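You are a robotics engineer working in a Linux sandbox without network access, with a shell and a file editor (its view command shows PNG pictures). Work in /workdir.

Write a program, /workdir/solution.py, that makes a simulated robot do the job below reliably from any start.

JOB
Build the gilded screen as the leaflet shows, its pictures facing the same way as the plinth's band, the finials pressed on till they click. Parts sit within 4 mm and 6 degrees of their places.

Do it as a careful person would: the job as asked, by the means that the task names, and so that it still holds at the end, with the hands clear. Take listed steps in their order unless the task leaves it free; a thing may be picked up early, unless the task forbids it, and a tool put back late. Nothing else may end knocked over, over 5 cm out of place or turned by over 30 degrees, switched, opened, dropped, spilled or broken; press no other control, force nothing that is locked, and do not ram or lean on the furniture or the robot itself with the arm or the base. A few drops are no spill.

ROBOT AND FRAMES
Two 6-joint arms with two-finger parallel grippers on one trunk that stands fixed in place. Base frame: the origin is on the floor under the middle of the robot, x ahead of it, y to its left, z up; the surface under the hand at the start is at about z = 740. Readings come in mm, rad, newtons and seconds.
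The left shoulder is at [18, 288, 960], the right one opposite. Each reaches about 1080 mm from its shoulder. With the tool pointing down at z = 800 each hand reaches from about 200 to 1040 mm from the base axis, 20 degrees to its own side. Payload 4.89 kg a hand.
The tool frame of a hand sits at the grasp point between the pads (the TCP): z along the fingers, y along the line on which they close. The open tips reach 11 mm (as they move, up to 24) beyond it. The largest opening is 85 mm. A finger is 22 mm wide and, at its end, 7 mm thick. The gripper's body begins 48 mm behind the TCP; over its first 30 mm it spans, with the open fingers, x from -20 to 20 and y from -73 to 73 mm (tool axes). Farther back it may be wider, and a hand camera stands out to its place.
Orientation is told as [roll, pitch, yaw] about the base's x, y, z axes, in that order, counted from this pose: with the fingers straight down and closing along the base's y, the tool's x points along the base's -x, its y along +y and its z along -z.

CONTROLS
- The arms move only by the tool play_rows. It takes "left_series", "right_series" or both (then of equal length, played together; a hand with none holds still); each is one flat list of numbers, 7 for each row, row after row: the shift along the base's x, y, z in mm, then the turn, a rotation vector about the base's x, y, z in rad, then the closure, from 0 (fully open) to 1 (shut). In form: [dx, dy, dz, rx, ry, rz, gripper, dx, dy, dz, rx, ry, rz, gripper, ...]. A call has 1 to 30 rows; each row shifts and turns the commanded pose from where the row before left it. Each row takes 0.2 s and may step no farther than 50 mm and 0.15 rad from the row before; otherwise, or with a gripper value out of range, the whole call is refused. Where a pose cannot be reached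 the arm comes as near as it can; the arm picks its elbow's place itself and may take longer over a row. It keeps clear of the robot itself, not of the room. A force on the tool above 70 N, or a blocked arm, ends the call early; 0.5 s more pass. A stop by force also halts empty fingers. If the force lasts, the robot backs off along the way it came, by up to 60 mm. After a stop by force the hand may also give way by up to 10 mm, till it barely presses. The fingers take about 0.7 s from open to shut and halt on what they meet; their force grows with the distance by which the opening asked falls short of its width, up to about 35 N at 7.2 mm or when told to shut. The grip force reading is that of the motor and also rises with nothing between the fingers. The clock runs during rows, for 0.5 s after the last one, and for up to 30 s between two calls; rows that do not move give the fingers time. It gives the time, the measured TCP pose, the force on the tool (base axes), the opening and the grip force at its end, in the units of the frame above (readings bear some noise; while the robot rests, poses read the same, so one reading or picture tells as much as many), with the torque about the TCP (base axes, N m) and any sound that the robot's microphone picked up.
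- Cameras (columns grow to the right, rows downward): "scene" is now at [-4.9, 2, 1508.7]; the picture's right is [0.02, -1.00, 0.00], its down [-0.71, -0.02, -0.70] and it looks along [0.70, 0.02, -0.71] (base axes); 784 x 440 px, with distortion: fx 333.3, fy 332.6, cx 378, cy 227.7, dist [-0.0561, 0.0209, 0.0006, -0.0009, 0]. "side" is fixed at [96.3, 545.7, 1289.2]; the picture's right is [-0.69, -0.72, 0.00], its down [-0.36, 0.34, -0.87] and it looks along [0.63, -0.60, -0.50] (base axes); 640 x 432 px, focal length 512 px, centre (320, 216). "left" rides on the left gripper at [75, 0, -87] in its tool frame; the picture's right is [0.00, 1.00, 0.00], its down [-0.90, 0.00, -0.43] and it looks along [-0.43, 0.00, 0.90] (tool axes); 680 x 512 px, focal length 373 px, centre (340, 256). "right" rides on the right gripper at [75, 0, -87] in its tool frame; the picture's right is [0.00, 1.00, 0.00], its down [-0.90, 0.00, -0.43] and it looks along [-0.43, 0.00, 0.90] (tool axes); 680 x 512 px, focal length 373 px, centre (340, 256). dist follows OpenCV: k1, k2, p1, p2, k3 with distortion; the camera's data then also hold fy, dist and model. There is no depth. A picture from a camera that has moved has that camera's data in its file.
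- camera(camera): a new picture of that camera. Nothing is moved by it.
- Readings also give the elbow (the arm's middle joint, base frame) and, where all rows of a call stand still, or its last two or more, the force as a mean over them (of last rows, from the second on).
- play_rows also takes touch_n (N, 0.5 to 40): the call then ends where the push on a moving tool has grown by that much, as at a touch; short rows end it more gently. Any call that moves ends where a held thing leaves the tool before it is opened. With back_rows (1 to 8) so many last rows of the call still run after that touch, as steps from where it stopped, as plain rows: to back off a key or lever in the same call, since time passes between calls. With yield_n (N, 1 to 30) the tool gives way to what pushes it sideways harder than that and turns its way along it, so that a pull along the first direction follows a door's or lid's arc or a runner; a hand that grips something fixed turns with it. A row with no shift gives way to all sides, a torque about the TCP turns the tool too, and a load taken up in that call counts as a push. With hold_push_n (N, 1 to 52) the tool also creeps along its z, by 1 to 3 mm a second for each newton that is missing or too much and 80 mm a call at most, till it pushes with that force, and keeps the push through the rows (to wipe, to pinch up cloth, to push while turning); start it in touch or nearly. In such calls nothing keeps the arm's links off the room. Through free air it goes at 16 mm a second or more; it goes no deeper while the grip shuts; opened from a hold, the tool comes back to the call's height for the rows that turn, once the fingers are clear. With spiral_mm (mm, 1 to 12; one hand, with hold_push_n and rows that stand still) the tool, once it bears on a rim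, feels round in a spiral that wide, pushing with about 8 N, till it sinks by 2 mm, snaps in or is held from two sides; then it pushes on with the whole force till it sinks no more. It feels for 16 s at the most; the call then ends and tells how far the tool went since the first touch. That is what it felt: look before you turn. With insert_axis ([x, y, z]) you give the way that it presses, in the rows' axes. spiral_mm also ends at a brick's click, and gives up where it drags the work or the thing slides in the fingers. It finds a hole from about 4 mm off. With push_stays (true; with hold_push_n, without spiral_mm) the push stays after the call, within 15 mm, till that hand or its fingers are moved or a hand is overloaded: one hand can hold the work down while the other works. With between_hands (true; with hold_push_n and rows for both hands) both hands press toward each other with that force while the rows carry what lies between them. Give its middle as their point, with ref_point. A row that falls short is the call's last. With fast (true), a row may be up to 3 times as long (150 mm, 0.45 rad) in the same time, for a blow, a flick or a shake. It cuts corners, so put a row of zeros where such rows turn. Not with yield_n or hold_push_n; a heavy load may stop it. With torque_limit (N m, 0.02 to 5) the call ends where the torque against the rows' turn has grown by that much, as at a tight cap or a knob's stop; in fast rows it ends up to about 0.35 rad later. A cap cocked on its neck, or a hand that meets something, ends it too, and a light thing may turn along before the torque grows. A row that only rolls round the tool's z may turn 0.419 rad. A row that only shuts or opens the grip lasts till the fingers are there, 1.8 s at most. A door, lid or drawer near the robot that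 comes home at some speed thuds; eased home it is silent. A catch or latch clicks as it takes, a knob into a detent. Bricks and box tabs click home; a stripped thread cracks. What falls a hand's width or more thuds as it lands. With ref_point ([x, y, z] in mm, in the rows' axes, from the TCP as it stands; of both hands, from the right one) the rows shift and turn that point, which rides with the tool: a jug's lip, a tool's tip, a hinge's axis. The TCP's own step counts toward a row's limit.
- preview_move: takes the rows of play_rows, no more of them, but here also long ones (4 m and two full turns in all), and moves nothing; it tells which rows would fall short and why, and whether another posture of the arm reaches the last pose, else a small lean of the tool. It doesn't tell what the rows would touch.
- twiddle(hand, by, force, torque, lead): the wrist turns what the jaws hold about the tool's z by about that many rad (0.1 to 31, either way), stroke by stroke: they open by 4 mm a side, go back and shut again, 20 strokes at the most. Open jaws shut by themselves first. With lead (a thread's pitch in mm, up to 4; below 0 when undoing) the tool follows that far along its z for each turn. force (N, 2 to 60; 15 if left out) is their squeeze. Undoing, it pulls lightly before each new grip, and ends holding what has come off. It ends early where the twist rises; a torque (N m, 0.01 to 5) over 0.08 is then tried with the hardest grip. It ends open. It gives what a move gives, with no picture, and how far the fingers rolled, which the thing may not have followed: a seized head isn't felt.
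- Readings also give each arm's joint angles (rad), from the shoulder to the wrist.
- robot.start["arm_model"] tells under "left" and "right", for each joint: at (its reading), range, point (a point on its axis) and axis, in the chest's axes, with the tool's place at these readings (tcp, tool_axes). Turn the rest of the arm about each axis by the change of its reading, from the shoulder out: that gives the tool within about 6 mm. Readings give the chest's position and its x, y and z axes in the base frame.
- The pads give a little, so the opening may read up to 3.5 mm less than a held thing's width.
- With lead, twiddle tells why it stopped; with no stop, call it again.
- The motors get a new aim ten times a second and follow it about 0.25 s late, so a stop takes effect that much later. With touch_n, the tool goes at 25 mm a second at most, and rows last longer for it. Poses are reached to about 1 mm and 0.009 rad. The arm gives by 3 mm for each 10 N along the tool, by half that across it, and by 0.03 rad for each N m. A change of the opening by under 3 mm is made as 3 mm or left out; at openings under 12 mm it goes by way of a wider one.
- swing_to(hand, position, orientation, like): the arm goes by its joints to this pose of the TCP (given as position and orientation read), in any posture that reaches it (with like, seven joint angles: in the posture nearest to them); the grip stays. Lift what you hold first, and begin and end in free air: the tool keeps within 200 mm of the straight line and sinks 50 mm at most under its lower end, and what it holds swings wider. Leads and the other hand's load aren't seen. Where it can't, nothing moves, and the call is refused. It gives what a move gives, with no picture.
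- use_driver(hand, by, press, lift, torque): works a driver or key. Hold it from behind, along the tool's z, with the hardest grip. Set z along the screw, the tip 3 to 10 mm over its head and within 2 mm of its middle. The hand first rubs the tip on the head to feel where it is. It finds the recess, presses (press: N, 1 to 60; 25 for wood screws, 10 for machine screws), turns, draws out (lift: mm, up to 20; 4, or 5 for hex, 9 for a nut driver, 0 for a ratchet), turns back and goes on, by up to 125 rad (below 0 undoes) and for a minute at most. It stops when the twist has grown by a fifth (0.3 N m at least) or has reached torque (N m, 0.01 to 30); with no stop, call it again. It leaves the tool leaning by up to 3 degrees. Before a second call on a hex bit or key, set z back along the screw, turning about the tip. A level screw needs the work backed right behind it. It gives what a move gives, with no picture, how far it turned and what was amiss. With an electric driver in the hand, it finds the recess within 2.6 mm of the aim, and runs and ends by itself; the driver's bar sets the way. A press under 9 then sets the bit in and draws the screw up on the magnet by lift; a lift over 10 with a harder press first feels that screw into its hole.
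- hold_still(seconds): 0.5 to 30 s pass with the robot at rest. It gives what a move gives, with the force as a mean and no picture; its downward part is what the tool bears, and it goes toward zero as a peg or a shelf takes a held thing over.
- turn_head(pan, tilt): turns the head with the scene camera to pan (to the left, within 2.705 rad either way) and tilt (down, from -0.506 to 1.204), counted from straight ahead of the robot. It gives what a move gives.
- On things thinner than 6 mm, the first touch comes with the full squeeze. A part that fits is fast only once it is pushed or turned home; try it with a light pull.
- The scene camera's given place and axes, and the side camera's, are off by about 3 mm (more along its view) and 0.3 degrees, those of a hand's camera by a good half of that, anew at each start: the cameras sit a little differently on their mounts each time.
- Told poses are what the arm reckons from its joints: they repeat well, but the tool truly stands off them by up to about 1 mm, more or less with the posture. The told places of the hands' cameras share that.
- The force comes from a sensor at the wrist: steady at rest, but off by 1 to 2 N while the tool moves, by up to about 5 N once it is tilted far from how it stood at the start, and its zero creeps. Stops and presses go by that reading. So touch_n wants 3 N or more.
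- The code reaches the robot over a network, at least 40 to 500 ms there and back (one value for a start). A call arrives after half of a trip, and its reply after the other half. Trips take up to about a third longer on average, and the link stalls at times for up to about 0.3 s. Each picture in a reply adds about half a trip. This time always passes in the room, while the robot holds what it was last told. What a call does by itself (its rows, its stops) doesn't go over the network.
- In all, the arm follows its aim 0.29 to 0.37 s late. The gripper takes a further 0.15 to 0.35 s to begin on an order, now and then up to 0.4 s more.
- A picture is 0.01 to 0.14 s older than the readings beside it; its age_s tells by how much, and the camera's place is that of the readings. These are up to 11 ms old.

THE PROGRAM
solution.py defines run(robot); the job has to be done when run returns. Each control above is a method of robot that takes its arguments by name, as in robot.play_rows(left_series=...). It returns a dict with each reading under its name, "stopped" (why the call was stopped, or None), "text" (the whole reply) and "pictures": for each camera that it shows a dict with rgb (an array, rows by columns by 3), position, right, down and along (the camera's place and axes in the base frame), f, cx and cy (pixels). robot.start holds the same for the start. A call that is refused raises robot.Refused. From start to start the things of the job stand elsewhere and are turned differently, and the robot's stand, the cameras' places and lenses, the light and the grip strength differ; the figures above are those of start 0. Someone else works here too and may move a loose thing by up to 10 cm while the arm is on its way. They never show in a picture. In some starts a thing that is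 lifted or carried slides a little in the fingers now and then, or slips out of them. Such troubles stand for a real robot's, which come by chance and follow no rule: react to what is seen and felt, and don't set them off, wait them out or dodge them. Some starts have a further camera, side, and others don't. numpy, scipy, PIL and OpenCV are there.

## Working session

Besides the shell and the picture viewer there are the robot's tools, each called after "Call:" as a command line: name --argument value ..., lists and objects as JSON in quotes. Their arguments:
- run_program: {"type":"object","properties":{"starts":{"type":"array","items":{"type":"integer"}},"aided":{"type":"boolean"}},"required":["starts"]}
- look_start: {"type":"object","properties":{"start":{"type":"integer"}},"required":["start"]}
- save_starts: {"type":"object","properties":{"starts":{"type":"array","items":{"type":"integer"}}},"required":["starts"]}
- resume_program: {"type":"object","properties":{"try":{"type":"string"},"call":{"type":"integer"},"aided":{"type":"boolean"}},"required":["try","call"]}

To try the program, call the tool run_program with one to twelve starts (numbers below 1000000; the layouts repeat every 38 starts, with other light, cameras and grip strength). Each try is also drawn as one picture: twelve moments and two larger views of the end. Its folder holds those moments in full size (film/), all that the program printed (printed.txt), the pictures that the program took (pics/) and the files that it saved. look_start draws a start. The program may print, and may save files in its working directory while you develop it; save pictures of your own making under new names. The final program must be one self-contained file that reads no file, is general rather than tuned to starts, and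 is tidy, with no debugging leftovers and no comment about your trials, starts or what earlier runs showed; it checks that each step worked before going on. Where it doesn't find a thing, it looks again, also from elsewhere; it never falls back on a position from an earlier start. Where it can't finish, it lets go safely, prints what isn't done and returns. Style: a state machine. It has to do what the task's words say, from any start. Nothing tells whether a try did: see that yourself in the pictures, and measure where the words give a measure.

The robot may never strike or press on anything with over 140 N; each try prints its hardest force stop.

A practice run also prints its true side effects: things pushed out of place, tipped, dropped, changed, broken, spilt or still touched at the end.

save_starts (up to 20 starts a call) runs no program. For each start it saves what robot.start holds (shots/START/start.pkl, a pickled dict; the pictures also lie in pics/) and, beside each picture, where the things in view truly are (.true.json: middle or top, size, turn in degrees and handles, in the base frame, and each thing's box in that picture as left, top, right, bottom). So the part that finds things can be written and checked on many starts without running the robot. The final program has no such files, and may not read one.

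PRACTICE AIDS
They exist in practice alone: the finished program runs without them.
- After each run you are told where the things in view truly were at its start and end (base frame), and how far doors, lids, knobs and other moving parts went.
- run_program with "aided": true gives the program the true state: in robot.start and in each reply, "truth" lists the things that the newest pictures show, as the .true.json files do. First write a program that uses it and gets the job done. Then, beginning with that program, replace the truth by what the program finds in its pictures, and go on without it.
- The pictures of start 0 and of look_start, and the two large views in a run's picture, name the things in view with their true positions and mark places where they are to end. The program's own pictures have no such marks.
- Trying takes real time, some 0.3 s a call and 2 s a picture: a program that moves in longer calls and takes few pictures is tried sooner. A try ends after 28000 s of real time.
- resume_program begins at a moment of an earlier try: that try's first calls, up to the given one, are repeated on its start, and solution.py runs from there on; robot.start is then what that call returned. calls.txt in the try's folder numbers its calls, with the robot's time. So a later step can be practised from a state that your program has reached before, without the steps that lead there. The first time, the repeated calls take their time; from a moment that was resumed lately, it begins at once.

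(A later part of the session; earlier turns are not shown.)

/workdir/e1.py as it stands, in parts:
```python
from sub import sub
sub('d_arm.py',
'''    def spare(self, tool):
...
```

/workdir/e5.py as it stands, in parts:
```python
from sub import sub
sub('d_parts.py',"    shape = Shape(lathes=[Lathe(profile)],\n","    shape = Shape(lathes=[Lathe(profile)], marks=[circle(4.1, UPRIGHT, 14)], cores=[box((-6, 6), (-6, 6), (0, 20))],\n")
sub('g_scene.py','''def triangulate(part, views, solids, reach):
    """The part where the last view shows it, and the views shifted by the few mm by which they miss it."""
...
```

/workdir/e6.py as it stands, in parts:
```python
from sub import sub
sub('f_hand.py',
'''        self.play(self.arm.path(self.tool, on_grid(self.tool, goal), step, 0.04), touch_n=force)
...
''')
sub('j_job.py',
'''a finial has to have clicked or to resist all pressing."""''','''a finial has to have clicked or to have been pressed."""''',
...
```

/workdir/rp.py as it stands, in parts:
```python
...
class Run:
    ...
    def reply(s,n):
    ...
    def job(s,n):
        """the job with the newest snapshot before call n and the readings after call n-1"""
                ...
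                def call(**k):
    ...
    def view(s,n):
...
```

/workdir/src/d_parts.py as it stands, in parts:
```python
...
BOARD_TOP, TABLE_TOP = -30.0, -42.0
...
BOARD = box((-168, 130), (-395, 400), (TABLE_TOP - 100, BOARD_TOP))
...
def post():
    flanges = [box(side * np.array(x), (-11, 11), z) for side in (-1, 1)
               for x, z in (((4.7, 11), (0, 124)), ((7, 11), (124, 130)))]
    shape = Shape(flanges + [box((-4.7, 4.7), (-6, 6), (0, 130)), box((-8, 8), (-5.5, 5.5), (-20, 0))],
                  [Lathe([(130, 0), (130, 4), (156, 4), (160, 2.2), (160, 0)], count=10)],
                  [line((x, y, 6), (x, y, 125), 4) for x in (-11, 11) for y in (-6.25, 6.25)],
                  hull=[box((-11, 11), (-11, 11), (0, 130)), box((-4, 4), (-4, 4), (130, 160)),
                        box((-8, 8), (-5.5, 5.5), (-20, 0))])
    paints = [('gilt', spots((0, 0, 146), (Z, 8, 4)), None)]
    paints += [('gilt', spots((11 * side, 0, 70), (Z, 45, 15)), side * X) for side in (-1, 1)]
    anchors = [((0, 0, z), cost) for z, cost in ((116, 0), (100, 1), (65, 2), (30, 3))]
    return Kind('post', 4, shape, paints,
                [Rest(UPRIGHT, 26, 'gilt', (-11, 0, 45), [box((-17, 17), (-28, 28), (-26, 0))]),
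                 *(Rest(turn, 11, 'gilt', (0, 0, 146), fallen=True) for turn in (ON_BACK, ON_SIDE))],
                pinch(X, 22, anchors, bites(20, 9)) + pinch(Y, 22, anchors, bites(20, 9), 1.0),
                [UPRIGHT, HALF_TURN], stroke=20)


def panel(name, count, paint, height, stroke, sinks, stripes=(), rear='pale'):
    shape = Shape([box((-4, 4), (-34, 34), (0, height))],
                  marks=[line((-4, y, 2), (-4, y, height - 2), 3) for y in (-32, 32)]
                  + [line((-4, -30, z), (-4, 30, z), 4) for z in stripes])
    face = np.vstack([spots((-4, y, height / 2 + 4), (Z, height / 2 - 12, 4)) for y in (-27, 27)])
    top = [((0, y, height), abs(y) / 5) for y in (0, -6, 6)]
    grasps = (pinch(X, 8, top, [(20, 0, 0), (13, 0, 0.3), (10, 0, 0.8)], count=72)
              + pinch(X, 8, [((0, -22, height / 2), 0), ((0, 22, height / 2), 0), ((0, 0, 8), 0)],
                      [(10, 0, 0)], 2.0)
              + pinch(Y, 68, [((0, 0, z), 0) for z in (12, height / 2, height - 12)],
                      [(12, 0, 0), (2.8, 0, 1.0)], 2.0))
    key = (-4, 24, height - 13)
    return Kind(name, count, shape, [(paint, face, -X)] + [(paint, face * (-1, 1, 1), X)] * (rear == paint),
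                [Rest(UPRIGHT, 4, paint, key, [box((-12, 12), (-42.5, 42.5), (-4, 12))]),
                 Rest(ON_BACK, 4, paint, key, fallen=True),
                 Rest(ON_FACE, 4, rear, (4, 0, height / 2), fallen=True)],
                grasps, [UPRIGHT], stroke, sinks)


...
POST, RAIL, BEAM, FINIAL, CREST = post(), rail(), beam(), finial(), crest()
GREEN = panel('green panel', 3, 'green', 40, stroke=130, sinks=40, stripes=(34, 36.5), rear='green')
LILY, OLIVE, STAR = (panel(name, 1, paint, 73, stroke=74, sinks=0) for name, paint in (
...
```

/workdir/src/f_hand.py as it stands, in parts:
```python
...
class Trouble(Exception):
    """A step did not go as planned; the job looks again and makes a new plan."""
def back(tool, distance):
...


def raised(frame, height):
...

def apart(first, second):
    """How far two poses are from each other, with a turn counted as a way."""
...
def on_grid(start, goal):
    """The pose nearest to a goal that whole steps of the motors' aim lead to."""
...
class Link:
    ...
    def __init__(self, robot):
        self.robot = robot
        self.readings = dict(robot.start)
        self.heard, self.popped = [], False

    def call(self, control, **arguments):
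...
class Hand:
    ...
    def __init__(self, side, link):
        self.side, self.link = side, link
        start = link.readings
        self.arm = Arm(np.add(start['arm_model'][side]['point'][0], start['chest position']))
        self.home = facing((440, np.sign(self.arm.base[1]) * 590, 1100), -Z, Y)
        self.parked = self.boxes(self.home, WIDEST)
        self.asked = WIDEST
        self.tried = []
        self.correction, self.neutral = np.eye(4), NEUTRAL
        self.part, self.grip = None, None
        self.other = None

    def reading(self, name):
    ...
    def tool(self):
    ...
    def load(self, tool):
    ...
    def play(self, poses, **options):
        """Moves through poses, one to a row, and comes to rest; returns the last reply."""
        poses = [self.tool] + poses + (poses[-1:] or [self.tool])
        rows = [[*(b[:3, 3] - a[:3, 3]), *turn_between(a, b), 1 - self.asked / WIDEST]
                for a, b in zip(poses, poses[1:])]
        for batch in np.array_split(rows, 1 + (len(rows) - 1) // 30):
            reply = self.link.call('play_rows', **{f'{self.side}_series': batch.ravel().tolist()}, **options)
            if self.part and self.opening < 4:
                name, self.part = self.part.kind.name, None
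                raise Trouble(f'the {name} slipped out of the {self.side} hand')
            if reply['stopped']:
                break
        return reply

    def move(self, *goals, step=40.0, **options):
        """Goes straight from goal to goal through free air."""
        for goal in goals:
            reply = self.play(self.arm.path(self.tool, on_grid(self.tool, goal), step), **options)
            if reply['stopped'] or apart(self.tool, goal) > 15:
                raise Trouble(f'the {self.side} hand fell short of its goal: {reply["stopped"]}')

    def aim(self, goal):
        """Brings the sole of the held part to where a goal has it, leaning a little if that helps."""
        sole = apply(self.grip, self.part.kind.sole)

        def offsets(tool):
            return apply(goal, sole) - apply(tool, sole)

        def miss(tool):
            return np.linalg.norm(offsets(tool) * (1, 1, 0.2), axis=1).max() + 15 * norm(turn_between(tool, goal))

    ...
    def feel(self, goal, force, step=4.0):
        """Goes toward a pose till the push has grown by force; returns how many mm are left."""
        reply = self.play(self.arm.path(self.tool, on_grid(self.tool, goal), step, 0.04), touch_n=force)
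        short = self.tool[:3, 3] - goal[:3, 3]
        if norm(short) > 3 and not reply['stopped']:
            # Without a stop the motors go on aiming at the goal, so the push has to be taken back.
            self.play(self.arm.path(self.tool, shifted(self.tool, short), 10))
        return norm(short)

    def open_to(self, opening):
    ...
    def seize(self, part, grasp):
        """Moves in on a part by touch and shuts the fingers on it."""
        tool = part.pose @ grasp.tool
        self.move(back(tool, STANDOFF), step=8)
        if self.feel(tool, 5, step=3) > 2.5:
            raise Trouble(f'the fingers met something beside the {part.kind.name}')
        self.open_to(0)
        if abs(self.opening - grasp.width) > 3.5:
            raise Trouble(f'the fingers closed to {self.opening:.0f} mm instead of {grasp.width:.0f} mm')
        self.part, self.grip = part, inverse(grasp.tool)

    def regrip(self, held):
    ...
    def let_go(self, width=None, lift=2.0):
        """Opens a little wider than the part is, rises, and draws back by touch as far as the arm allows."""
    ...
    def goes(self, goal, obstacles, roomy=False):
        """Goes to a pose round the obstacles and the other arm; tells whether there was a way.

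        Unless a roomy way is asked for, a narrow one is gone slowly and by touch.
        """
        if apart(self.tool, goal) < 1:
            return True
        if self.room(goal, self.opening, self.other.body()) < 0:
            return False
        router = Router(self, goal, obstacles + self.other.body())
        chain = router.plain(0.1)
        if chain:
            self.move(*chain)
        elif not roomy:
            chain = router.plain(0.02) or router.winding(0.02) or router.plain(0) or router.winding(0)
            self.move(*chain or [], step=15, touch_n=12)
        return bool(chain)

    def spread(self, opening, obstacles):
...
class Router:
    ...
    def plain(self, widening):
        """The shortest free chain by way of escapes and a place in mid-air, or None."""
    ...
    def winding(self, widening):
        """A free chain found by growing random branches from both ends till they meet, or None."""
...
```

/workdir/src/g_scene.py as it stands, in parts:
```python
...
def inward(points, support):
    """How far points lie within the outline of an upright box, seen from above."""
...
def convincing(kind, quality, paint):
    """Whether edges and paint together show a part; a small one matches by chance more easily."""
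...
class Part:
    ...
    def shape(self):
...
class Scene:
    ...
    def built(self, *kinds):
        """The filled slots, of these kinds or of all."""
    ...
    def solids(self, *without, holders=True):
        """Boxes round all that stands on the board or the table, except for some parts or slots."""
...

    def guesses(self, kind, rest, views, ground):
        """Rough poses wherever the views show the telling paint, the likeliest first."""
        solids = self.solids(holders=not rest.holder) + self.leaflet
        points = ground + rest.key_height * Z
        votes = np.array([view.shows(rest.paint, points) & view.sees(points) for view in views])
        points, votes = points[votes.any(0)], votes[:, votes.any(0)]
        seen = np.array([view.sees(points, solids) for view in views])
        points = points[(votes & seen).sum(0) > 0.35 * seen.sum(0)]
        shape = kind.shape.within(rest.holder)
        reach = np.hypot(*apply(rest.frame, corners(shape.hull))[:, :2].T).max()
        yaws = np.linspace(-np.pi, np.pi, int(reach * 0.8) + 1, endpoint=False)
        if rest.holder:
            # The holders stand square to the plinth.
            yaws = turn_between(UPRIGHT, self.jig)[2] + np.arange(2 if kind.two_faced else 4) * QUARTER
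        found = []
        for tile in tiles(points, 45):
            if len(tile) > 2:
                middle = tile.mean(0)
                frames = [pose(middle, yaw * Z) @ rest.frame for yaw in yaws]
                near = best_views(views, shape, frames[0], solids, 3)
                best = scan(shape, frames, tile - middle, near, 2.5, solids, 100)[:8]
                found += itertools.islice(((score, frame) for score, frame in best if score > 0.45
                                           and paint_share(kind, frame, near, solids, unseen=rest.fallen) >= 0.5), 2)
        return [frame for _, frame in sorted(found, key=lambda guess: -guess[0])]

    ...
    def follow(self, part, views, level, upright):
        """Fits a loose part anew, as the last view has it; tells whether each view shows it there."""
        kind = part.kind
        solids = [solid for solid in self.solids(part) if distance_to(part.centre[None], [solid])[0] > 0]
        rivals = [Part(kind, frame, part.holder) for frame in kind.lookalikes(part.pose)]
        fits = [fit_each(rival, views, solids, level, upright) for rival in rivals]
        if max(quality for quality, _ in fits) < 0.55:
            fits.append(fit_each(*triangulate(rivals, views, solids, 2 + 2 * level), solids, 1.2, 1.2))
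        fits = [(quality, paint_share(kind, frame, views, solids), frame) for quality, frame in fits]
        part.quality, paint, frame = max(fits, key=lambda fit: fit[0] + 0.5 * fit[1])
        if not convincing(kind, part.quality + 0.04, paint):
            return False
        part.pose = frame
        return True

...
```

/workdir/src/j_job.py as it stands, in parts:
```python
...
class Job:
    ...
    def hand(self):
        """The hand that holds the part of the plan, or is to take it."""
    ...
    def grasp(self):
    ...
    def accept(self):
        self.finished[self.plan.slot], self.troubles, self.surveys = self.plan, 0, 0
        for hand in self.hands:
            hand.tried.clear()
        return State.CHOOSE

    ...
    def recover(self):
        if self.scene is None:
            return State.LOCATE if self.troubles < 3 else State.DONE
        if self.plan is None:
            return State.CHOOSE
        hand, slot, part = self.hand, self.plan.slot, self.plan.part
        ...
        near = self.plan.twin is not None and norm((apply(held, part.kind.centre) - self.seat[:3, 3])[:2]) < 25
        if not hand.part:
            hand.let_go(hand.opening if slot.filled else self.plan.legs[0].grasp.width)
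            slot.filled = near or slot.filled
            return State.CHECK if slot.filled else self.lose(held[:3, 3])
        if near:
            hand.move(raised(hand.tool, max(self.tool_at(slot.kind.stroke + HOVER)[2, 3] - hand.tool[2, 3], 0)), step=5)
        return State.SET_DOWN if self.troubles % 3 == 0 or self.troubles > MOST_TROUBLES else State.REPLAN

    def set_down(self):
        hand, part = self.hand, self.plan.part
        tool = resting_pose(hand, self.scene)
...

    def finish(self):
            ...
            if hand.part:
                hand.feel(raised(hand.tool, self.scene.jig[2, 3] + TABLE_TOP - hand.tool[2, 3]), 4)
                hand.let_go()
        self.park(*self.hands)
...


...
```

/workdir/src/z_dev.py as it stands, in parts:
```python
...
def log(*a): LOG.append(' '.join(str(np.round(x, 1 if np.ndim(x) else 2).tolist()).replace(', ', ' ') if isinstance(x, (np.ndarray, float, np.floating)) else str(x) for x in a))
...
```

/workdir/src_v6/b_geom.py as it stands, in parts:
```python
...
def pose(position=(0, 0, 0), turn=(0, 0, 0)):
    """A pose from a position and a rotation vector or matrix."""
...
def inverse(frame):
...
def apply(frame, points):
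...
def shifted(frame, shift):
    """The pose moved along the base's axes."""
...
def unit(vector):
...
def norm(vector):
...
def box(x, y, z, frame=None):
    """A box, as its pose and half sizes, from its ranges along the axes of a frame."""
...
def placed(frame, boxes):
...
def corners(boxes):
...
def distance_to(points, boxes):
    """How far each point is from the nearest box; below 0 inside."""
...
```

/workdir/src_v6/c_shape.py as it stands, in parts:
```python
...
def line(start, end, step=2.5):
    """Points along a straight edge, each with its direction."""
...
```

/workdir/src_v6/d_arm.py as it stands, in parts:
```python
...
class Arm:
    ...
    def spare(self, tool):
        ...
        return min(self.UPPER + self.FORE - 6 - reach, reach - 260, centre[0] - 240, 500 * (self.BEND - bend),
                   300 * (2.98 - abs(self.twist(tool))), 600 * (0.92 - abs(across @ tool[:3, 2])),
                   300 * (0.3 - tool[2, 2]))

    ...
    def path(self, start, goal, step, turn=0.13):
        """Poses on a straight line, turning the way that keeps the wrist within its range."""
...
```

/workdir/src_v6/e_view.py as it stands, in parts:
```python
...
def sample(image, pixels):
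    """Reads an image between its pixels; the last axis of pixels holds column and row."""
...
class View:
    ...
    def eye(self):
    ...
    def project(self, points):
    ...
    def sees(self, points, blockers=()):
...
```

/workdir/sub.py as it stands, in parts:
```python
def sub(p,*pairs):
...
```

View /workdir/v/o1.png

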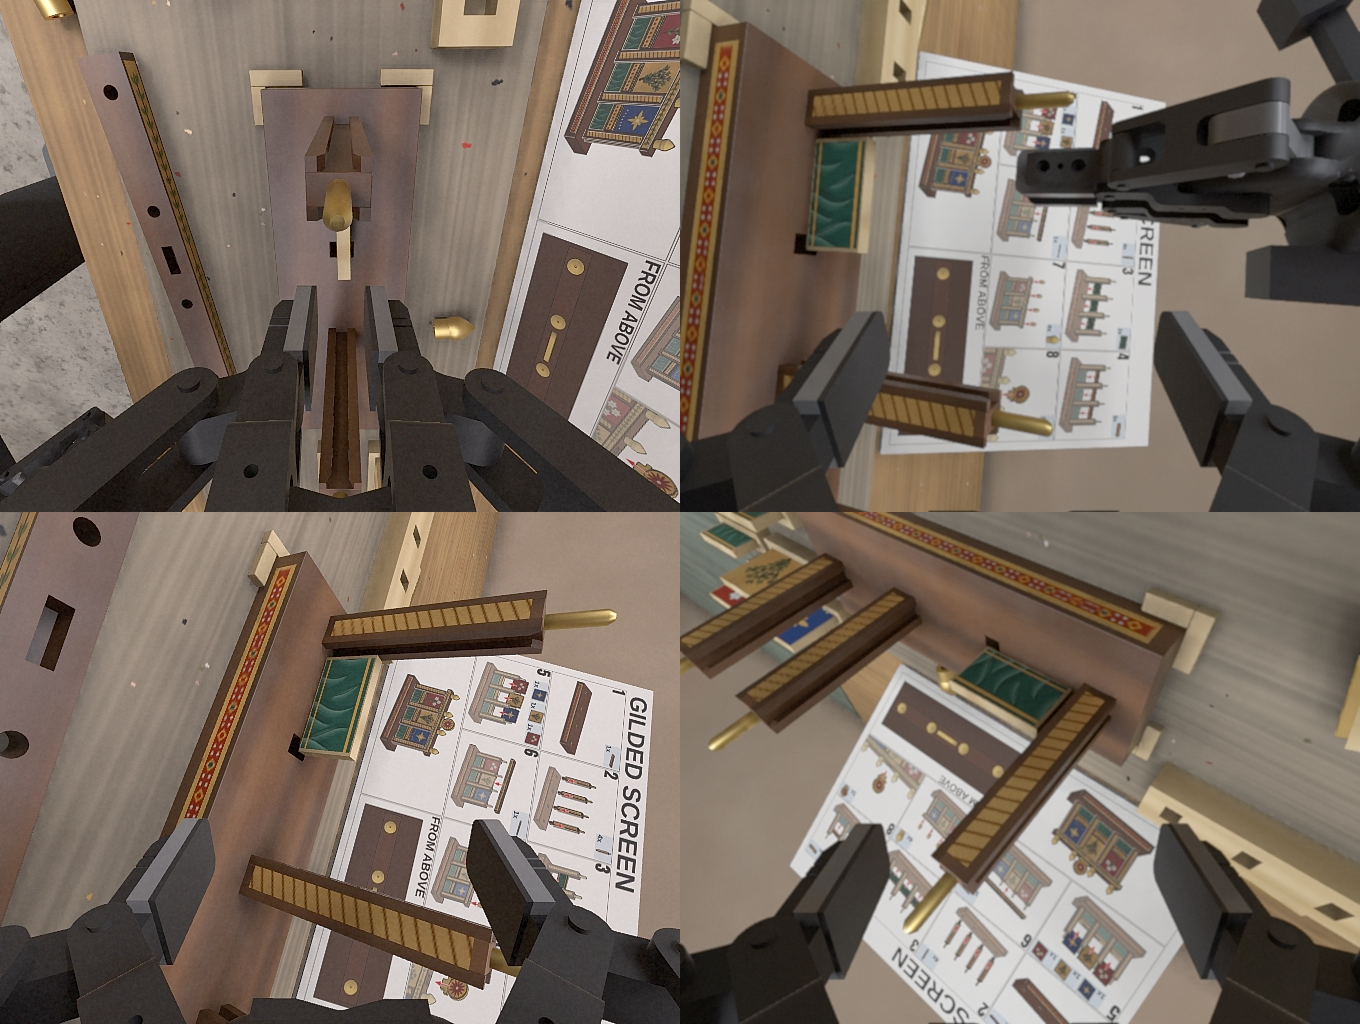

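View /workdir/v/o.png

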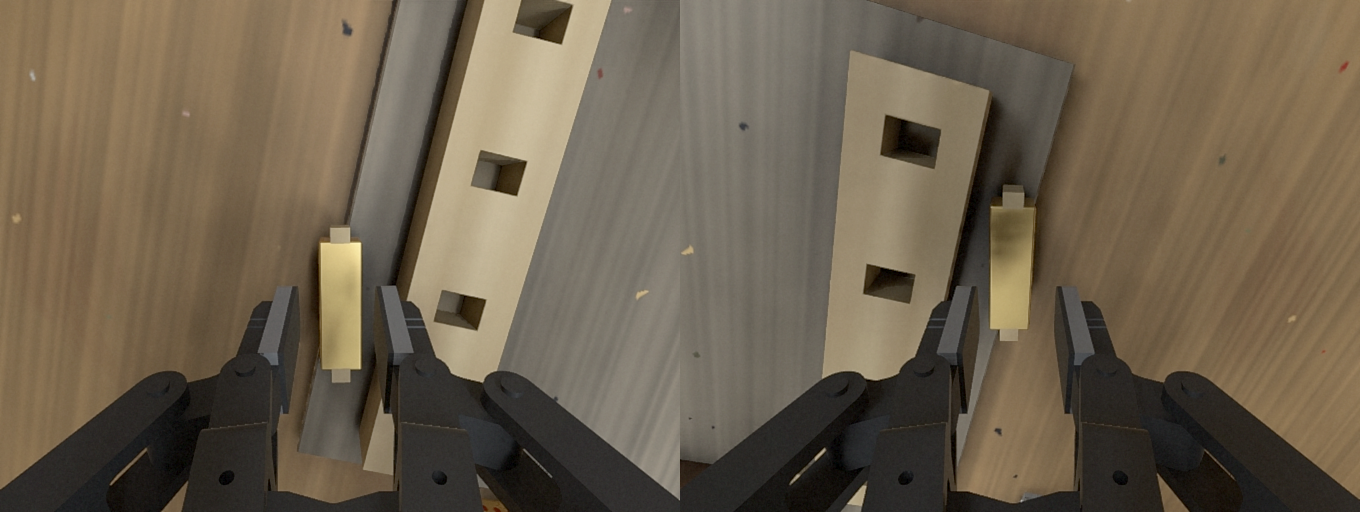

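```bash
cd /workdir && grep -v "PRINT\|  paint\|  measure\|^   #" runs/022_start143/log.txt | grep -A70 -m1 "plan rail" | grep "plan\|follow\|TROUBLE\|SET_DOWN" | cut -c1-170 | head -40; python - <<'E'
import re,glob,collections,numpy as np
v=collections.defaultdict(list)
for f in sorted(glob.glob('runs/02[02]*/log.txt')):
    kind=None;st=None
    for l in open(f):
        if l.startswith('  plan'): kind=l.split()[1]
        elif l[0]!=' ': st=l.split()[0]
        elif l.startswith('  paint') and st in('CHECK',): v[kind].append((float(l.split()[1]),f[5:-8]))
for k,x in v.items(): print(k,len(x),sorted(x)[:5])
E
```

```text
  plan rail -82.0 cost 3.1 sink 16 from [-59.0 254.8 -21.5] [('right', 18, 40, [0.0, 0.0, 29.6], [0.0, 0.0, -1.0])]
  follow rail True q 0.59 [2.3 1.0 -0.6 -0.0 0.1 -0.2]
  follow rail True q 0.58 [-0.6 0.4 -0.7 -0.0 0.0 -0.1]
  plan rail 0.0 cost 9.6 sink 22 from [127.9 318.9 -25.1] [('left', 18, 23, [0.0, -10.5, 32.2], [0.0, -0.26, -0.97])]
  follow rail True q 0.71 [-2.8 -4.0 -1.0 0.1 11.4 0.1]
  follow rail True q 0.57 [0.9 -0.2 -1.5 1.5 -1.3 0.6]
  TROUBLE the fingers met something beside the rail
  plan rail 0.0 cost 5.62 sink 12 from [128.6 314.4 -27.8] [('left', 18, 27, [0.0, -4.0, 33.1], [0.0, 0.0, -1.0])]
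  follow rail True q 0.66 [1.7 6.1 0.3 2.6 -1.8 1.9]
  follow rail True q 0.55 [-1.4 -2.2 2.0 -2.6 1.8 -1.7]
  TROUBLE the fingers met something beside the rail
  plan rail 0.0 cost 6.81 sink 16 from [128.0 318.1 -25.6] [('left', 18, 27, [0.0, -4.0, 29.6], [0.0, 0.0, -1.0])]
  follow rail True q 0.62 [-0.2 -2.3 -2.2 0.0 0.0 -0.3]
  follow rail True q 0.57 [0.2 -0.1 -0.3 0.0 0.0 0.3]
  TROUBLE the fingers met something beside the rail
  plan rail 0.0 cost 8.01 sink 12 from [128.5 315.8 -28.1] [('left', 18, 27, [0.0, 0.0, 33.1], [0.0, 0.0, -1.0])]
  follow rail True q 0.65 [1.5 4.8 0.6 2.8 -2.0 1.7]
  follow rail True q 0.53 [-1.6 -2.3 1.3 -2.8 2.0 -1.8]
  TROUBLE the fingers met something beside the rail
  plan rail 0.0 cost 9.21 sink 16 from [128.0 318.1 -26.3] [('left', 18, 23, [0.0, 0.0, 29.6], [0.0, 0.0, -1.0])]
  follow rail True q 0.63 [-0.6 -4.7 -1.1 -0.0 0.0 -0.9]
  follow rail True q 0.6 [0.9 3.1 2.1 0.0 -0.0 1.0]
  TROUBLE the fingers met something beside the rail
  plan rail 0.0 cost 9.91 sink 16 from [128.6 316.5 -25.4] [('left', 18, 27, [0.0, 0.0, 29.6], [0.0, 0.0, -1.0])]
  follow rail True q 0.55 [-1.6 0.7 0.8 0.0 -0.0 -0.0]
  follow rail True q 0.54 [1.5 1.1 -1.4 -0.0 -0.0 -0.2]
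  TROUBLE the fingers met something beside the rail
  plan rail 0.0 cost 11.4 sink 16 from [128.0 318.2 -26.0] [('left', 18, 27, [0.0, -4.0, 29.6], [0.0, 0.0, -1.0])]
  follow rail True q 0.63 [-0.1 -2.3 -2.1 0.0 0.0 -0.2]
  follow rail True q 0.63 [-0.2 1.2 1.1 -0.0 -0.0 0.4]
  TROUBLE the fingers met something beside the rail
  plan rail 0.0 cost 3.76 sink 0 from [127.9 317.0 -27.0] [('left', 68, 85.0, [0.0, 0.0, 22.3], [0.0, 0.0, -1.0])]
  follow rail True q 0.65 [-1.2 -2.0 0.1 -1.9 -2.4 -0.2]
  follow rail True q 0.58 [0.5 1.8 2.4 1.9 2.4 0.1]
post 75 [(0.91, '020_start145'), (0.91, '022_start127'), (1.0, '020_start114'), (1.0, '020_start114'), (1.0, '020_start114')]
green 54 [(0.29, '022_start123'), (0.5, '020_start150'), (0.5, '022_start127'), (0.6, '022_start127'), (0.8, '020_start121')]
rail 53 [(0.86, '020_start150'), (0.91, '020_start114'), (1.0, '020_start114'), (1.0, '020_start114'), (1.0, '020_start117')]
lily 18 [(1.0, '020_start114'), (1.0, '020_start117'), (1.0, '020_start118'), (1.0, '020_start121'), (1.0, '020_start142')]
olive 18 [(1.0, '020_start114'), (1.0, '020_start117'), (1.0, '020_start118'), (1.0, '020_start121'), (1.0, '020_start142')]
star 18 [(0.96, '022_start138'), (0.96, '022_start144'), (1.0, '020_start114'), (1.0, '020_start117'), (1.0, '020_start118')]
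beam 18 [(0.89, '022_start143'), (0.93, '020_start151'), (0.96, '020_start121'), (0.96, '020_start142'), (0.96, '022_start120')]
finial 72 [(0.27, '020_start121'), (0.96, '022_start143'), (0.98, '020_start117'), (0.98, '020_start121'), (0.98, '020_start145')]
crest 18 [(0.88, '020_start117'), (0.94, '020_start118'), (0.94, '020_start145'), (0.94, '022_start127'), (0.94, '022_start144')]
```

```bash
cd /workdir && sed -n 1,110p src/e_view.py
```

```text
# ------------------------------------------------------------------ pictures

BINS = 12
SPREADS = (0, 1, 2, 3, 5)
CONTRAST = np.float32([1.2, 1.2, 1.0])
NEUTRAL = (0.08, 0.08, 4.8)

# Each paint by its gold, red and light, counted from those of the bare board.
PAINTS = {
    'gilt': lambda gold, red, light: (gold > 0.16) & (red > -0.22) & (red < 0.45),
    'pale': lambda gold, red, light: (gold > 0.05) & (red > -0.12) & (red < 0.16),
    'shiny': lambda gold, red, light: ((gold > 0.16) | (gold > 0.04) & (light > 0.2)) & (abs(red) < 0.3),
    'dark': lambda gold, red, light: (gold < -0.05) & (gold > -0.3) & (red > -0.06) & (light < 0.2),
    'green': lambda gold, red, light: (gold > 0.15) & (red < -0.2),
    'ruby': lambda gold, red, light: red > 0.25,
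    'red': lambda gold, red, light: (gold < -0.15) & (red > 0.45),
    'blue': lambda gold, red, light: (gold < -0.17) & (red < 0.02)}


def sample(image, pixels):
    """Reads an image between its pixels; the last axis of pixels holds column and row."""
    flat = pixels.reshape(-1, 2).astype(np.float32) - 0.5
    rows = len(flat) // 1024 + 1
    grid = np.resize(flat, (rows, 1024, 2))
    values = cv2.remap(image, grid, None, cv2.INTER_LINEAR, borderMode=cv2.BORDER_REPLICATE)
    return values.reshape(rows * 1024, -1)[:len(flat)].reshape(pixels.shape[:-1] + image.shape[2:])


class View:
    """One picture with its camera's pose and the boxes that stand in its way."""

    def __init__(self, picture, correction=np.eye(4), fingers=(), blockers=(), neutral=NEUTRAL):
        axes = np.stack([picture[name] for name in ('right', 'down', 'along')], 1)
        self.told = pose(picture['position'], Rotation.from_matrix(axes).as_matrix())
        self.camera, self.doubt = self.told @ correction, np.array([2, 2, 2, 0.004, 0.004, 0.005])
        self.focal = np.float32([picture['f'], picture.get('fy', picture['f'])])
        self.centre = np.float32([picture['cx'], picture['cy']])
        self.distortion = picture.get('dist')
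        self.blockers = list(blockers)
        rgb = picture['rgb'].astype(np.float32)
        self.size = np.array(rgb.shape[1::-1])
        light = np.log(cv2.GaussianBlur(rgb.mean(2), (0, 0), 0.7) + 25)
        red, green, blue = cv2.split(np.log(cv2.GaussianBlur(rgb, (0, 0), 1.0) + 10))
        self.tint = cv2.merge([green - blue - 0.9 * (red - green), red - green, light])
        self.neutral = neutral
        self.strengths = {}
        self.fingers = self.depths(fingers)

    def depths(self, boxes):
        """For every second pixel: how deep in the picture the nearest of the boxes lies."""
        grid = np.stack(np.meshgrid(*(np.arange(1, size + 1, 2) for size in self.size)), -1)
        rays = np.dstack([(grid - self.centre) / self.focal, np.ones(grid.shape[:2])]).astype(np.float32)
        depth = np.full(grid.shape[:2], np.inf, np.float32)
        for middle, half in boxes:
            camera = (inverse(middle) @ self.camera).astype(np.float32)
            ray = rays @ camera[:3, :3].T + 1e-9
            low, high = (-half - camera[:3, 3]) / ray, (half - camera[:3, 3]) / ray
            enter, leave = np.minimum(low, high).max(2), np.maximum(low, high).min(2)
            depth = np.where((0 < enter) & (enter < leave), np.minimum(depth, np.float32(enter + 0.3)), depth)
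        return depth

    @property
    def eye(self):
        return self.camera[:3, 3]

    def lens(self, right, down, along):
        """The column and row at which a point appears, from its place in the camera's frame."""
        scale = 1 / np.maximum(along, 1)
        if self.distortion is not None:
            square = np.minimum((right ** 2 + down ** 2) * scale ** 2, 4)
            scale = scale * (1 + self.distortion[0] * square + self.distortion[1] * square ** 2)
        return right * scale * self.focal[0] + self.centre[0], down * scale * self.focal[1] + self.centre[1]

    def pixels(self, points):
        return np.stack(self.lens(*points.T), 1)

    def project(self, points):
        return self.pixels(apply(inverse(self.camera), points))

    def inside(self, pixels, border=4):
        return ((pixels > border) & (pixels < self.size - border)).all(-1)

    def sees(self, points, blockers=()):
        local = apply(inverse(self.camera), points)
        pixels = self.pixels(local)
        seen = (local[:, 2] > 20) & self.inside(pixels)
        columns, rows = pixels[seen].astype(int).T
        seen[seen] = local[seen, 2] < self.fingers[rows // 2, columns // 2]
        seen[seen] = ~hidden(self.eye, points[seen], self.blockers + list(blockers))
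        return seen

    def shows(self, paint, points):
        """Which of the points appear in this paint."""
        return PAINTS[paint](*(sample(self.tint, self.project(points)) - self.neutral).T)

    def outline(self, shape, frame, blockers=(), every=1):
        """The visible edge points of a part, in its own frame, and their normals in the picture."""
        edges = shape.outline(apply(inverse(frame), self.eye), every)
        edges = edges[self.sees(apply(frame, edges[:, :3]), blockers)]
        points = apply(frame, edges[:, :3])
        run = self.project(points + edges[:, 3:] @ frame[:3, :3].T) - self.project(points)
        length = np.linalg.norm(run, axis=1)
        keep = length * np.linalg.norm(points - self.eye, axis=1) > 0.2 * self.focal[0]
        return edges[keep, :3], (run[:, ::-1] * (1, -1))[keep] / length[keep, None]

    def strength(self, spread):
        """For each direction and pixel: how clearly an edge lies within spread pixels (0 to 255).

        A map for a wide spread has half as many rows and columns.
```

```bash
cd /workdir && cat > t74.py <<'E'
"""tints of built green panels at the checks"""
from rp import *
import re
for name in sys.argv[1:]:
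    r=Run(name); kind=None; out=[]
    for l in open(r.dir+'/log.txt'):
        if l.startswith('  plan'): kind=l.split()[1]; y=float(l.split()[3]) if kind=='green' else 0
        if l.startswith('CHECK') and kind=='green':
            n=int(l.split()[2])
            for c in (n+1,n+2):
                if r.rep[c-1][0]!='camera': continue
                j=r.job(c); v=r.view(c); f=j.scene.jig@pose((0,y,0))
                for paint,p,nm in GREEN.paints:
                    p=apply(f,p); k=v.sees(p,j.scene.solids())&(unit(v.eye-p)@(f[:3,:3]@nm)>0.2)
                    if k.any(): t=sample(v.tint,v.project(p[k]))-v.neutral; out.append((k.sum(),np.median(t,0).round(2).tolist()))
    print(name,np.round(v.neutral,2),*[(a,[round(x,2) for x in b]) for a,b in out])
E
OMP_NUM_THREADS=1 python t74.py 022_start123 020_start150 022_start127 020_start121 022_start119 022_start120 022_start138 022_start143 2>&1 | sed 's/np.int64//g' | cut -c1-260
```

```text
022_start123 [0.04 0.08 4.71] ((7), [-0.12, 0.12, -1.31]) ((5), [0.18, -0.09, -1.15]) ((10), [0.44, -0.43, -1.25])
020_start150 [0.09 0.07 4.73] ((10), [0.28, -0.19, -1.11]) ((10), [0.27, 0.01, -1.18]) ((10), [0.22, 0.09, -1.06])
022_start127 [0.08 0.15 4.88] ((10), [0.21, -0.12, -1.31]) ((5), [0.28, -0.24, -1.13]) ((10), [0.37, -0.37, -1.47])
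020_start121 [0.11 0.1  4.87] ((10), [0.47, -0.45, -1.1]) ((10), [0.55, -0.55, -1.38]) ((10), [0.53, -0.55, -1.31])
022_start119 [0.07 0.12 4.77] ((10), [0.51, -0.55, -1.2]) ((10), [0.44, -0.48, -1.37]) ((10), [0.51, -0.53, -1.31])
022_start120 [0.04 0.07 4.8 ] ((10), [0.55, -0.57, -1.13]) ((10), [0.51, -0.51, -1.24]) ((10), [0.37, -0.23, -1.26])
022_start138 [0.11 0.08 4.92] ((10), [0.6, -0.66, -1.09]) ((10), [0.54, -0.56, -1.12]) ((10), [0.59, -0.62, -1.25])
022_start143 [0.07 0.06 4.74] ((10), [0.48, -0.46, -0.92]) ((10), [0.49, -0.5, -1.07]) ((10), [0.49, -0.42, -1.17])
```

```bash
cd /workdir && cat > t75.py <<'E'
from rp import *
r=Run('022_start143'); j=r.job(294); v=r.view(294); J=j.scene.jig
def bp(u,w,z):
    d=v.camera[:3,:3]@np.r_[(np.array([u,w])-v.centre)/v.focal,1]; p=v.eye+d*(J[2,3]+z-v.eye[2])/d[2]; return apply(inverse(J),p).round(1)
for n,(u,w) in dict(c1=(850,51),c2=(990,91),e=(963,285),l=(824,365),h1a=(884,116),h1b=(941,129),h1c=(937,168),h1d=(881,154),h2=(866,265),h2b=(915,277)).items(): print(n,bp(u-680,w,-4))
print('board corner',bp(1073-680,64,-30))
for m,h in j.scene.holders: print(apply(inverse(J),m[:3,3]).round(1),h)
E
OMP_NUM_THREADS=1 python t75.py; ls shots | head -50 | tr '\n' ' '; python - <<'E'
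import json,glob
f=sorted(glob.glob('/workdir/shots/0/pics/*scene.true.json'))[0]
for t in json.load(open(f)) if isinstance(json.load(open(f)),list) else json.load(open(f)).get('things',[]): print(str(t)[:200])
E
```

```text
c1 [ 59.6 383.4  -4. ]
c2 [103.5 383.8  -4. ]
e [109.5 313.6  -4. ]
l [ 60.5 261.8  -4. ]
h1a [ 72.  367.5  -4. ]
h1b [ 90.5 368.4  -4. ]
h1c [ 91.6 355.5  -4. ]
h1d [ 72.6 355.2  -4. ]
h2 [ 72.3 312.8  -4. ]
h2b [ 90.9 312.4  -4. ]
board corner [130.1 401.4 -30. ]
[ 80.7 306.8 -18.1] [17. 28. 13.]
[ 80.7 197.1 -17.4] [17. 28. 13.]
[ 81.1 361.7 -18.5] [17. 28. 13.]
[ 80.5 252.1 -16.8] [17. 28. 13.]
[ -15.3 -245.2  -22. ] [12.  42.5  8. ]
[  39.8 -345.4  -21.8] [12.  42.5  8. ]
[ -15.3 -345.3  -22.1] [12.  42.5  8. ]
[  94.6 -345.2  -21.4] [12.  42.5  8. ]
[  94.7 -245.2  -21.5] [12.  42.5  8. ]
[  39.5 -245.2  -21.6] [12.  42.5  8. ]
[ -75.1 -345.3  -22.1] [12.  21.   8.5]
0 1 10 11 12 13 14 15 16 17 18 19 2 20 21 22 23 24 25 26 27 28 29 3 30 31 32 33 34 35 36 37 4 5 6 7 8 9 {'name': 'grooved post', 'centre': [794.0, 315.0, 848.0], 'size': [22.0, 22.0, 180.0], 'yaw': -90.0, 'tilt': 0, 'foot_top_z': [758.0, 938.0], 'box': [275, 170, 292, 213]}
{'name': 'grooved post', 'centre': [794.0, 260.0, 848.0], 'size': [22.0, 22.0, 180.0], 'yaw': -90.0, 'tilt': 0, 'foot_top_z': [758.0, 938.0], 'box': [294, 170, 309, 213]}
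{'name': 'grooved post', 'centre': [794.0, 205.0, 848.0], 'size': [22.0, 22.0, 180.0], 'yaw': -90.0, 'tilt': 0, 'foot_top_z': [758.0, 938.0], 'box': [313, 187, 325, 213]}
{'name': 'grooved post', 'centre': [794.0, 150.0, 848.0], 'size': [22.0, 22.0, 180.0], 'yaw': -90.0, 'tilt': 0, 'foot_top_z': [758.0, 938.0], 'box': [330, 177, 341, 214]}
{'name': 'short green panel', 'centre': [754.0, -390.0, 776.0], 'size': [68.0, 8.0, 40.0], 'yaw': -90.0, 'tilt': 0, 'foot_top_z': [756.0, 796.0], 'box': [494, 217, 518, 227]}
{'name': 'gilded rail', 'centre': [657.0, 160.0, 760.0], 'size': [68.0, 18.0, 16.0], 'yaw': -162.0, 'tilt': 0, 'foot_top_z': [752.0, 768.0], 'box': [325, 236, 334, 255]}
{'name': 'short green panel', 'centre': [699.0, -290.0, 776.0], 'size': [68.0, 8.0, 40.0], 'yaw': -90.0, 'tilt': 0, 'foot_top_z': [756.0, 796.0], 'box': [466, 229, 490, 238]}
{'name': 'gilded rail', 'centre': [659.0, 238.0, 760.0], 'size': [68.0, 18.0, 16.0], 'yaw': 178.0, 'tilt': 0, 'foot_top_z': [752.0, 768.0], 'box': [299, 236, 309, 255]}
{'name': 'short green panel', 'centre': [699.0, -390.0, 776.0], 'size': [68.0, 8.0, 40.0], 'yaw': -90.0, 'tilt': 0, 'foot_top_z': [756.0, 796.0], 'box': [498, 230, 524, 239]}
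{'name': 'gilded rail', 'centre': [728.0, 163.0, 760.0], 'size': [68.0, 18.0, 16.0], 'yaw': -87.0, 'tilt': 0, 'foot_top_z': [752.0, 768.0], 'box': [321, 226, 342, 233]}
{'name': 'lily panel', 'centre': [809.0, -390.0, 792.0], 'size': [68.0, 8.0, 73.0], 'yaw': -90.0, 'tilt': 0, 'foot_top_z': [756.0, 829.0], 'box': [490, 198, 517, 215]}
{'name': 'olive panel', 'centre': [754.0, -290.0, 792.0], 'size': [68.0, 8.0, 73.0], 'yaw': -90.0, 'tilt': 0, 'foot_top_z': [756.0, 829.0], 'box': [463, 210, 490, 226]}
{'name': 'star panel', 'centre': [809.0, -290.0, 792.0], 'size': [68.0, 8.0, 73.0], 'yaw': -90.0, 'tilt': 0, 'foot_top_z': [756.0, 829.0], 'box': [460, 197, 485, 214]}
{'name': 'top beam', 'centre': [568.0, -164.0, 761.0], 'size': [290.0, 28.0, 18.0], 'yaw': -97.0, 'tilt': 0, 'foot_top_z': [752.0, 770.0], 'box': [389, 261, 494, 284]}
{'name': 'sun crest', 'centre': [639.0, -390.0, 789.0], 'size': [50.0, 8.0, 66.0], 'yaw': -90.0, 'tilt': 0, 'foot_top_z': [756.0, 822.0], 'box': [507, 239, 527, 254]}
{'name': 'acorn finial', 'centre': [558.0, 330.0, 763.0], 'size': [21.0, 21.0, 35.0], 'yaw': 111.0, 'tilt': 85, 'foot_top_z': [751.0, 775.0], 'box': [259, 267, 272, 275]}
```

```bash
cd /workdir && cat > t76.py <<'E'
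"""t76.py RUN call... : holders drawn on pictures"""
from rp import *
r=Run(sys.argv[1]); ims=[]
for n in map(int,sys.argv[2:]):
    j=r.job(n); v=r.view(n); im=cv2.resize(cv2.imread(r.files[n]),None,fx=2,fy=2,interpolation=cv2.INTER_CUBIC)
    for b in j.scene.holders:
        c=corners([b]); 
        if (apply(inverse(v.camera),c)[:,2]<20).any(): continue
        p=v.project(c)*2
        for a in range(8):
            for k in range(a):
                if np.sum(np.abs(apply(inverse(b[0]),c[a])-apply(inverse(b[0]),c[k]))>1)==1: cv2.line(im,tuple(map(int,p[a])),tuple(map(int,p[k])),(255,0,255),1)
    ims.append(im)
cv2.imwrite('v/o.png',np.hstack(ims)[:, :1600] if len(ims)==1 else cv2.resize(np.hstack(ims),None,fx=.6,fy=.6,interpolation=cv2.INTER_AREA))
E
grep -A12 "plan crest" runs/022_start143/log.txt | grep camera;  grep -A12 "plan star" runs/022_start143/log.txt | grep camera
```

```text
   #698 camera {'camera': 'right'}
   #701 camera {'camera': 'right'}
   #524 camera {'camera': 'right'}
   #528 camera {'camera': 'right'}
```

```bash
cd /workdir && OMP_NUM_THREADS=1 python t76.py 022_start143 698 524
```

```text
(no output)
```

View /workdir/v/o.png

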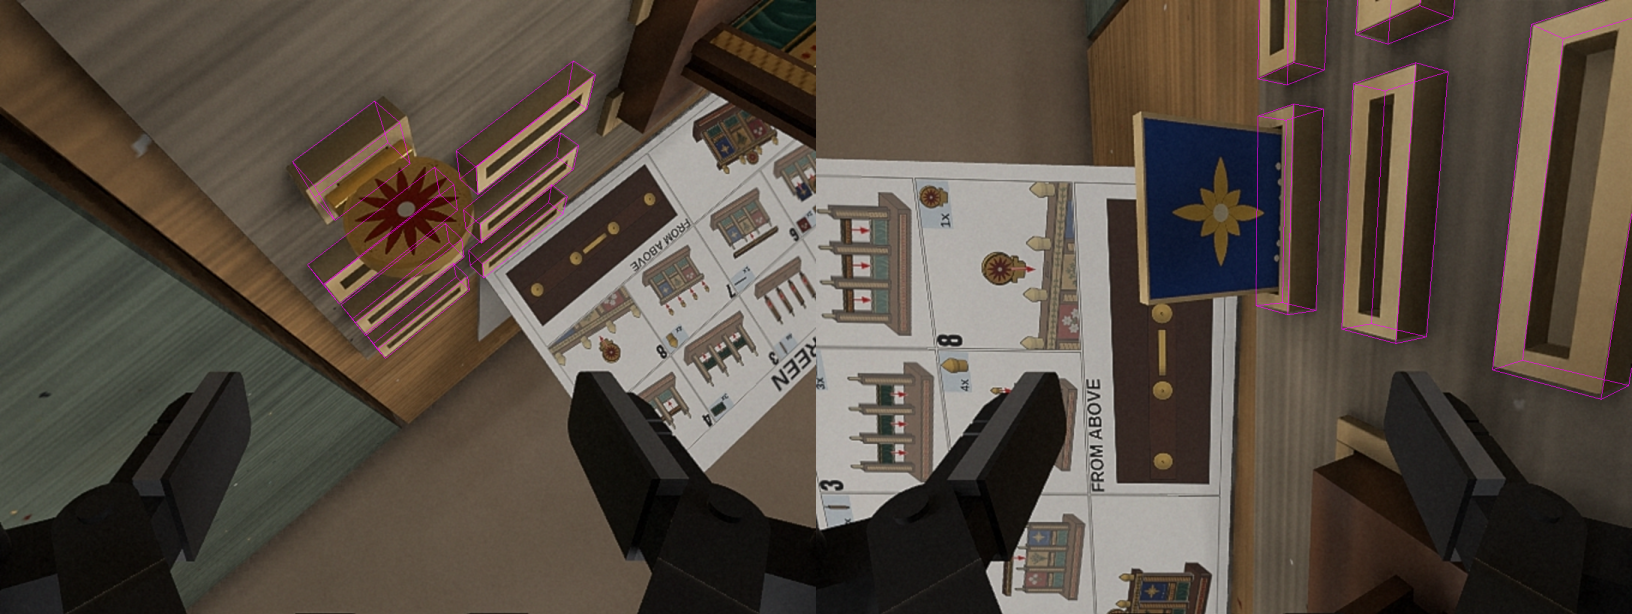

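```bash
cd /workdir && cp -r src src_v7 && cat > ed1.py <<'E'
from sub import sub
sub('d_arm.py', "600 * (0.92 - abs(across @ tool[:3, 2]))", "600 * (0.85 - abs(across @ tool[:3, 2]))")
sub('d_parts.py', "[box((-17, 17), (-28, 28), (-26, 0))]", "[box((-22, 22), (-28, 28), (-26, 0))]",
    "def panel(name, count, paint, height, stroke, sinks, stripes=(), rear='pale'):",
    "def panel(name, count, paint, height, stroke, sinks, stripes=(), rear='pale', plain=(-27, 27)):",
    "(Z, height / 2 - 12, 4)) for y in (-27, 27)])", "(Z, height / 2 - 12, 4)) for y in plain])",
    "stripes=(34, 36.5), rear='green')", "stripes=(34, 36.5), rear='green', plain=(-22, 0, 22))")
sub('f_hand.py',
"""        self.heard, self.popped = [], False
""", """        self.heard, self.popped = [], False
""",
"""        self.part, self.grip = None, None
        self.other = None
""", """        self.part, self.grip, self.bite = None, None, 0
        self.by_touch = False
        self.other = None
""",
"""            if self.part and self.opening < 4:
""", """            if self.part and (self.opening < self.bite - 4.5 or 'left the tool' in str(reply['stopped'])):
""",
"""            if reply['stopped'] or apart(self.tool, goal) > 15:
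                raise Trouble(f'the {self.side} hand fell short of its goal: {reply["stopped"]}')
""", """            if reply['stopped'] or apart(self.tool, goal) > 15:
                self.by_touch = True
                self.give_up(goal, reply)
                raise Trouble(f'the {self.side} hand fell short of its goal')

    def give_up(self, goal, reply):
        \"\"\"Returns how many mm a move fell short; the motors are kept from pushing on toward its goal.\"\"\"
        short = self.tool[:3, 3] - goal[:3, 3]
        if norm(short) > 3 and not reply['stopped']:
            self.play(self.arm.path(self.tool, shifted(self.tool, short), 10))
        return norm(short)
""",
"""        reply = self.play(self.arm.path(self.tool, on_grid(self.tool, goal), step, 0.04), touch_n=force)
        short = self.tool[:3, 3] - goal[:3, 3]
        if norm(short) > 3 and not reply['stopped']:
            # Without a stop the motors go on aiming at the goal, so the push has to be taken back.
            self.play(self.arm.path(self.tool, shifted(self.tool, short), 10))
        return norm(short)
""", """        way = self.arm.path(self.tool, on_grid(self.tool, goal), step, 0.04)
        return self.give_up(goal, self.play(way, touch_n=force))
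""",
"""        self.part, self.grip = part, inverse(grasp.tool)
""", """        self.part, self.grip, self.bite = part, inverse(grasp.tool), self.opening
""",
"""        Unless a roomy way is asked for, a narrow one is gone slowly and by touch.
""", """        A narrow way, if one is allowed, is gone slowly and by touch; so is any way after a mishap.
""",
"""        if chain:
            self.move(*chain)
        elif not roomy:
            chain = router.plain(0.02) or router.winding(0.02) or router.plain(0) or router.winding(0)
            self.move(*chain or [], step=15, touch_n=12)
        return bool(chain)
""", """        if chain and not self.by_touch:
            self.move(*chain)
        elif chain or not roomy:
            chain = chain or router.plain(0.02) or router.winding(0.02) or router.plain(0) or router.winding(0)
            self.move(*chain or [], step=15, touch_n=12)
        return bool(chain)
""")
sub('j_job.py',
"""            hand.tried.clear()
""", """            hand.tried, hand.by_touch = [], False
""",
"""        if not hand.part:
            hand.let_go(hand.opening if slot.filled else self.plan.legs[0].grasp.width)
""", """        if not hand.part:
            if hand.asked == 0 and hand.opening > 4 and not slot.filled:
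                # The part has slid through the fingers and hangs by a thinner end.
                self.lower(hand)
            hand.let_go(hand.opening if slot.filled else self.plan.legs[0].grasp.width)
""",
"""    def set_down(self):
""", """    def lower(self, hand):
        \"\"\"Goes straight down till what the hand holds stands on something.\"\"\"
        hand.feel(raised(hand.tool, self.scene.jig[2, 3] + TABLE_TOP - hand.tool[2, 3]), 4, step=2)

    def set_down(self):
""",
"""                hand.feel(raised(hand.tool, self.scene.jig[2, 3] + TABLE_TOP - hand.tool[2, 3]), 4)
""", """                self.lower(hand)
""")
sub('g_scene.py',
"""    def guesses(self, kind, rest, views, ground):
""", """    def keys(self, kind, rest, ground):
        \"\"\"Where the telling point of a resting part may be; a fallen part may reach out over the board's edge.\"\"\"
        local = apply(inverse(self.jig), ground)
        if rest.holder:
            ground = ground[abs(local[:, 2] - BOARD_TOP) < 1]
        elif rest.fallen:
            ledge = (local[:, 2] < BOARD_TOP - 1) & (inward(local, BOARD) > -1.3 * kind.radius)
            ground = np.vstack([ground, ground[ledge] + (BOARD_TOP - TABLE_TOP) * Z])
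        return ground + rest.key_height * Z

    def guesses(self, kind, rest, views, ground):
""",
"""        points = ground + rest.key_height * Z
        votes""", """        points = self.keys(kind, rest, ground)
        votes""",
"""        if not convincing(kind, part.quality + 0.04, paint):
            return False
""", """        built = [solid for slot in self.built(kind) for solid in placed(self.jig @ slot.seat, kind.shape.hull)]
        if not convincing(kind, part.quality + 0.04, paint) or distance_to(apply(frame, [kind.centre]), built) < 0:
            return False
""")
E
python ed1.py; grep -n "def distance_to" -A12 src/b_geom.py; grep -n "def gaps" -A25 src/b_geom.py
```

```text
81:def distance_to(points, boxes):
82-    """How far each point is from the nearest box; below 0 inside."""
83-    if not boxes:
84-        return np.full(len(points), np.inf)
85-    local, half = in_boxes(points, boxes)
86-    beyond = np.abs(local) - half
87-    return (np.linalg.norm(np.maximum(beyond, 0), axis=0) + np.minimum(beyond.max(0), 0)).min(0)
88-
89-
90-def hidden(eye, points, boxes, shrink=0.15):
91-    """Which of the points the boxes hide from the eye."""
92-    if not boxes or not len(points):
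93-        return np.zeros(len(points), bool)
112:def gaps(movers, obstacles):
113-    """How far each moving box is at least from the nearest obstacle; below 0 where they overlap."""
114-    (first, half), (second, other) = (map(np.array, zip(*boxes)) for boxes in (movers, obstacles))
115-    turn = first[:, None, :3, :3].swapaxes(2, 3) @ second[:, :3, :3]
116-    apart = (second[:, :3, 3] - first[:, None, :3, 3]) @ first[:, :3, :3]
117-    half, other = np.broadcast_arrays(half[:, None], other)
118-    result = np.full(apart.shape[:2], -np.inf)
119-    for beyond in (np.abs(apart) - half - np.einsum('abij,abj->abi', np.abs(turn), other),
120-                   np.abs(np.einsum('abi,abij->abj', apart, turn)) - other
121-                   - np.einsum('abi,abij->abj', half, np.abs(turn))):
122-        result = np.maximum(result, np.linalg.norm(np.maximum(beyond, 0), axis=2)
123-                            + np.minimum(beyond.max(2), 0))
124-    near = result < 25
125-    axes = unit(np.cross(np.eye(3)[:, None], turn[near].swapaxes(1, 2)[:, None]).reshape(-1, 9, 3))
126-    beyond = (np.abs(axes @ apart[near][..., None]) - np.abs(axes) @ half[near][..., None]
127-              - np.abs(axes @ turn[near]) @ other[near][..., None])[..., 0]
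128-    beyond[np.linalg.norm(axes, axis=2) < 0.5] = -np.inf
129-    result[near] = np.maximum(result[near], beyond.max(1, initial=-np.inf))
130-    return result.min(1)
131-
132-
133-def facing(position, along, across):
134-    """The pose whose z points along one direction, with its y as near as can be to another."""
135-    side = unit(cross(across, along))
136-    return pose(position, np.stack([side, cross(along, side), along], 1))
137-
```

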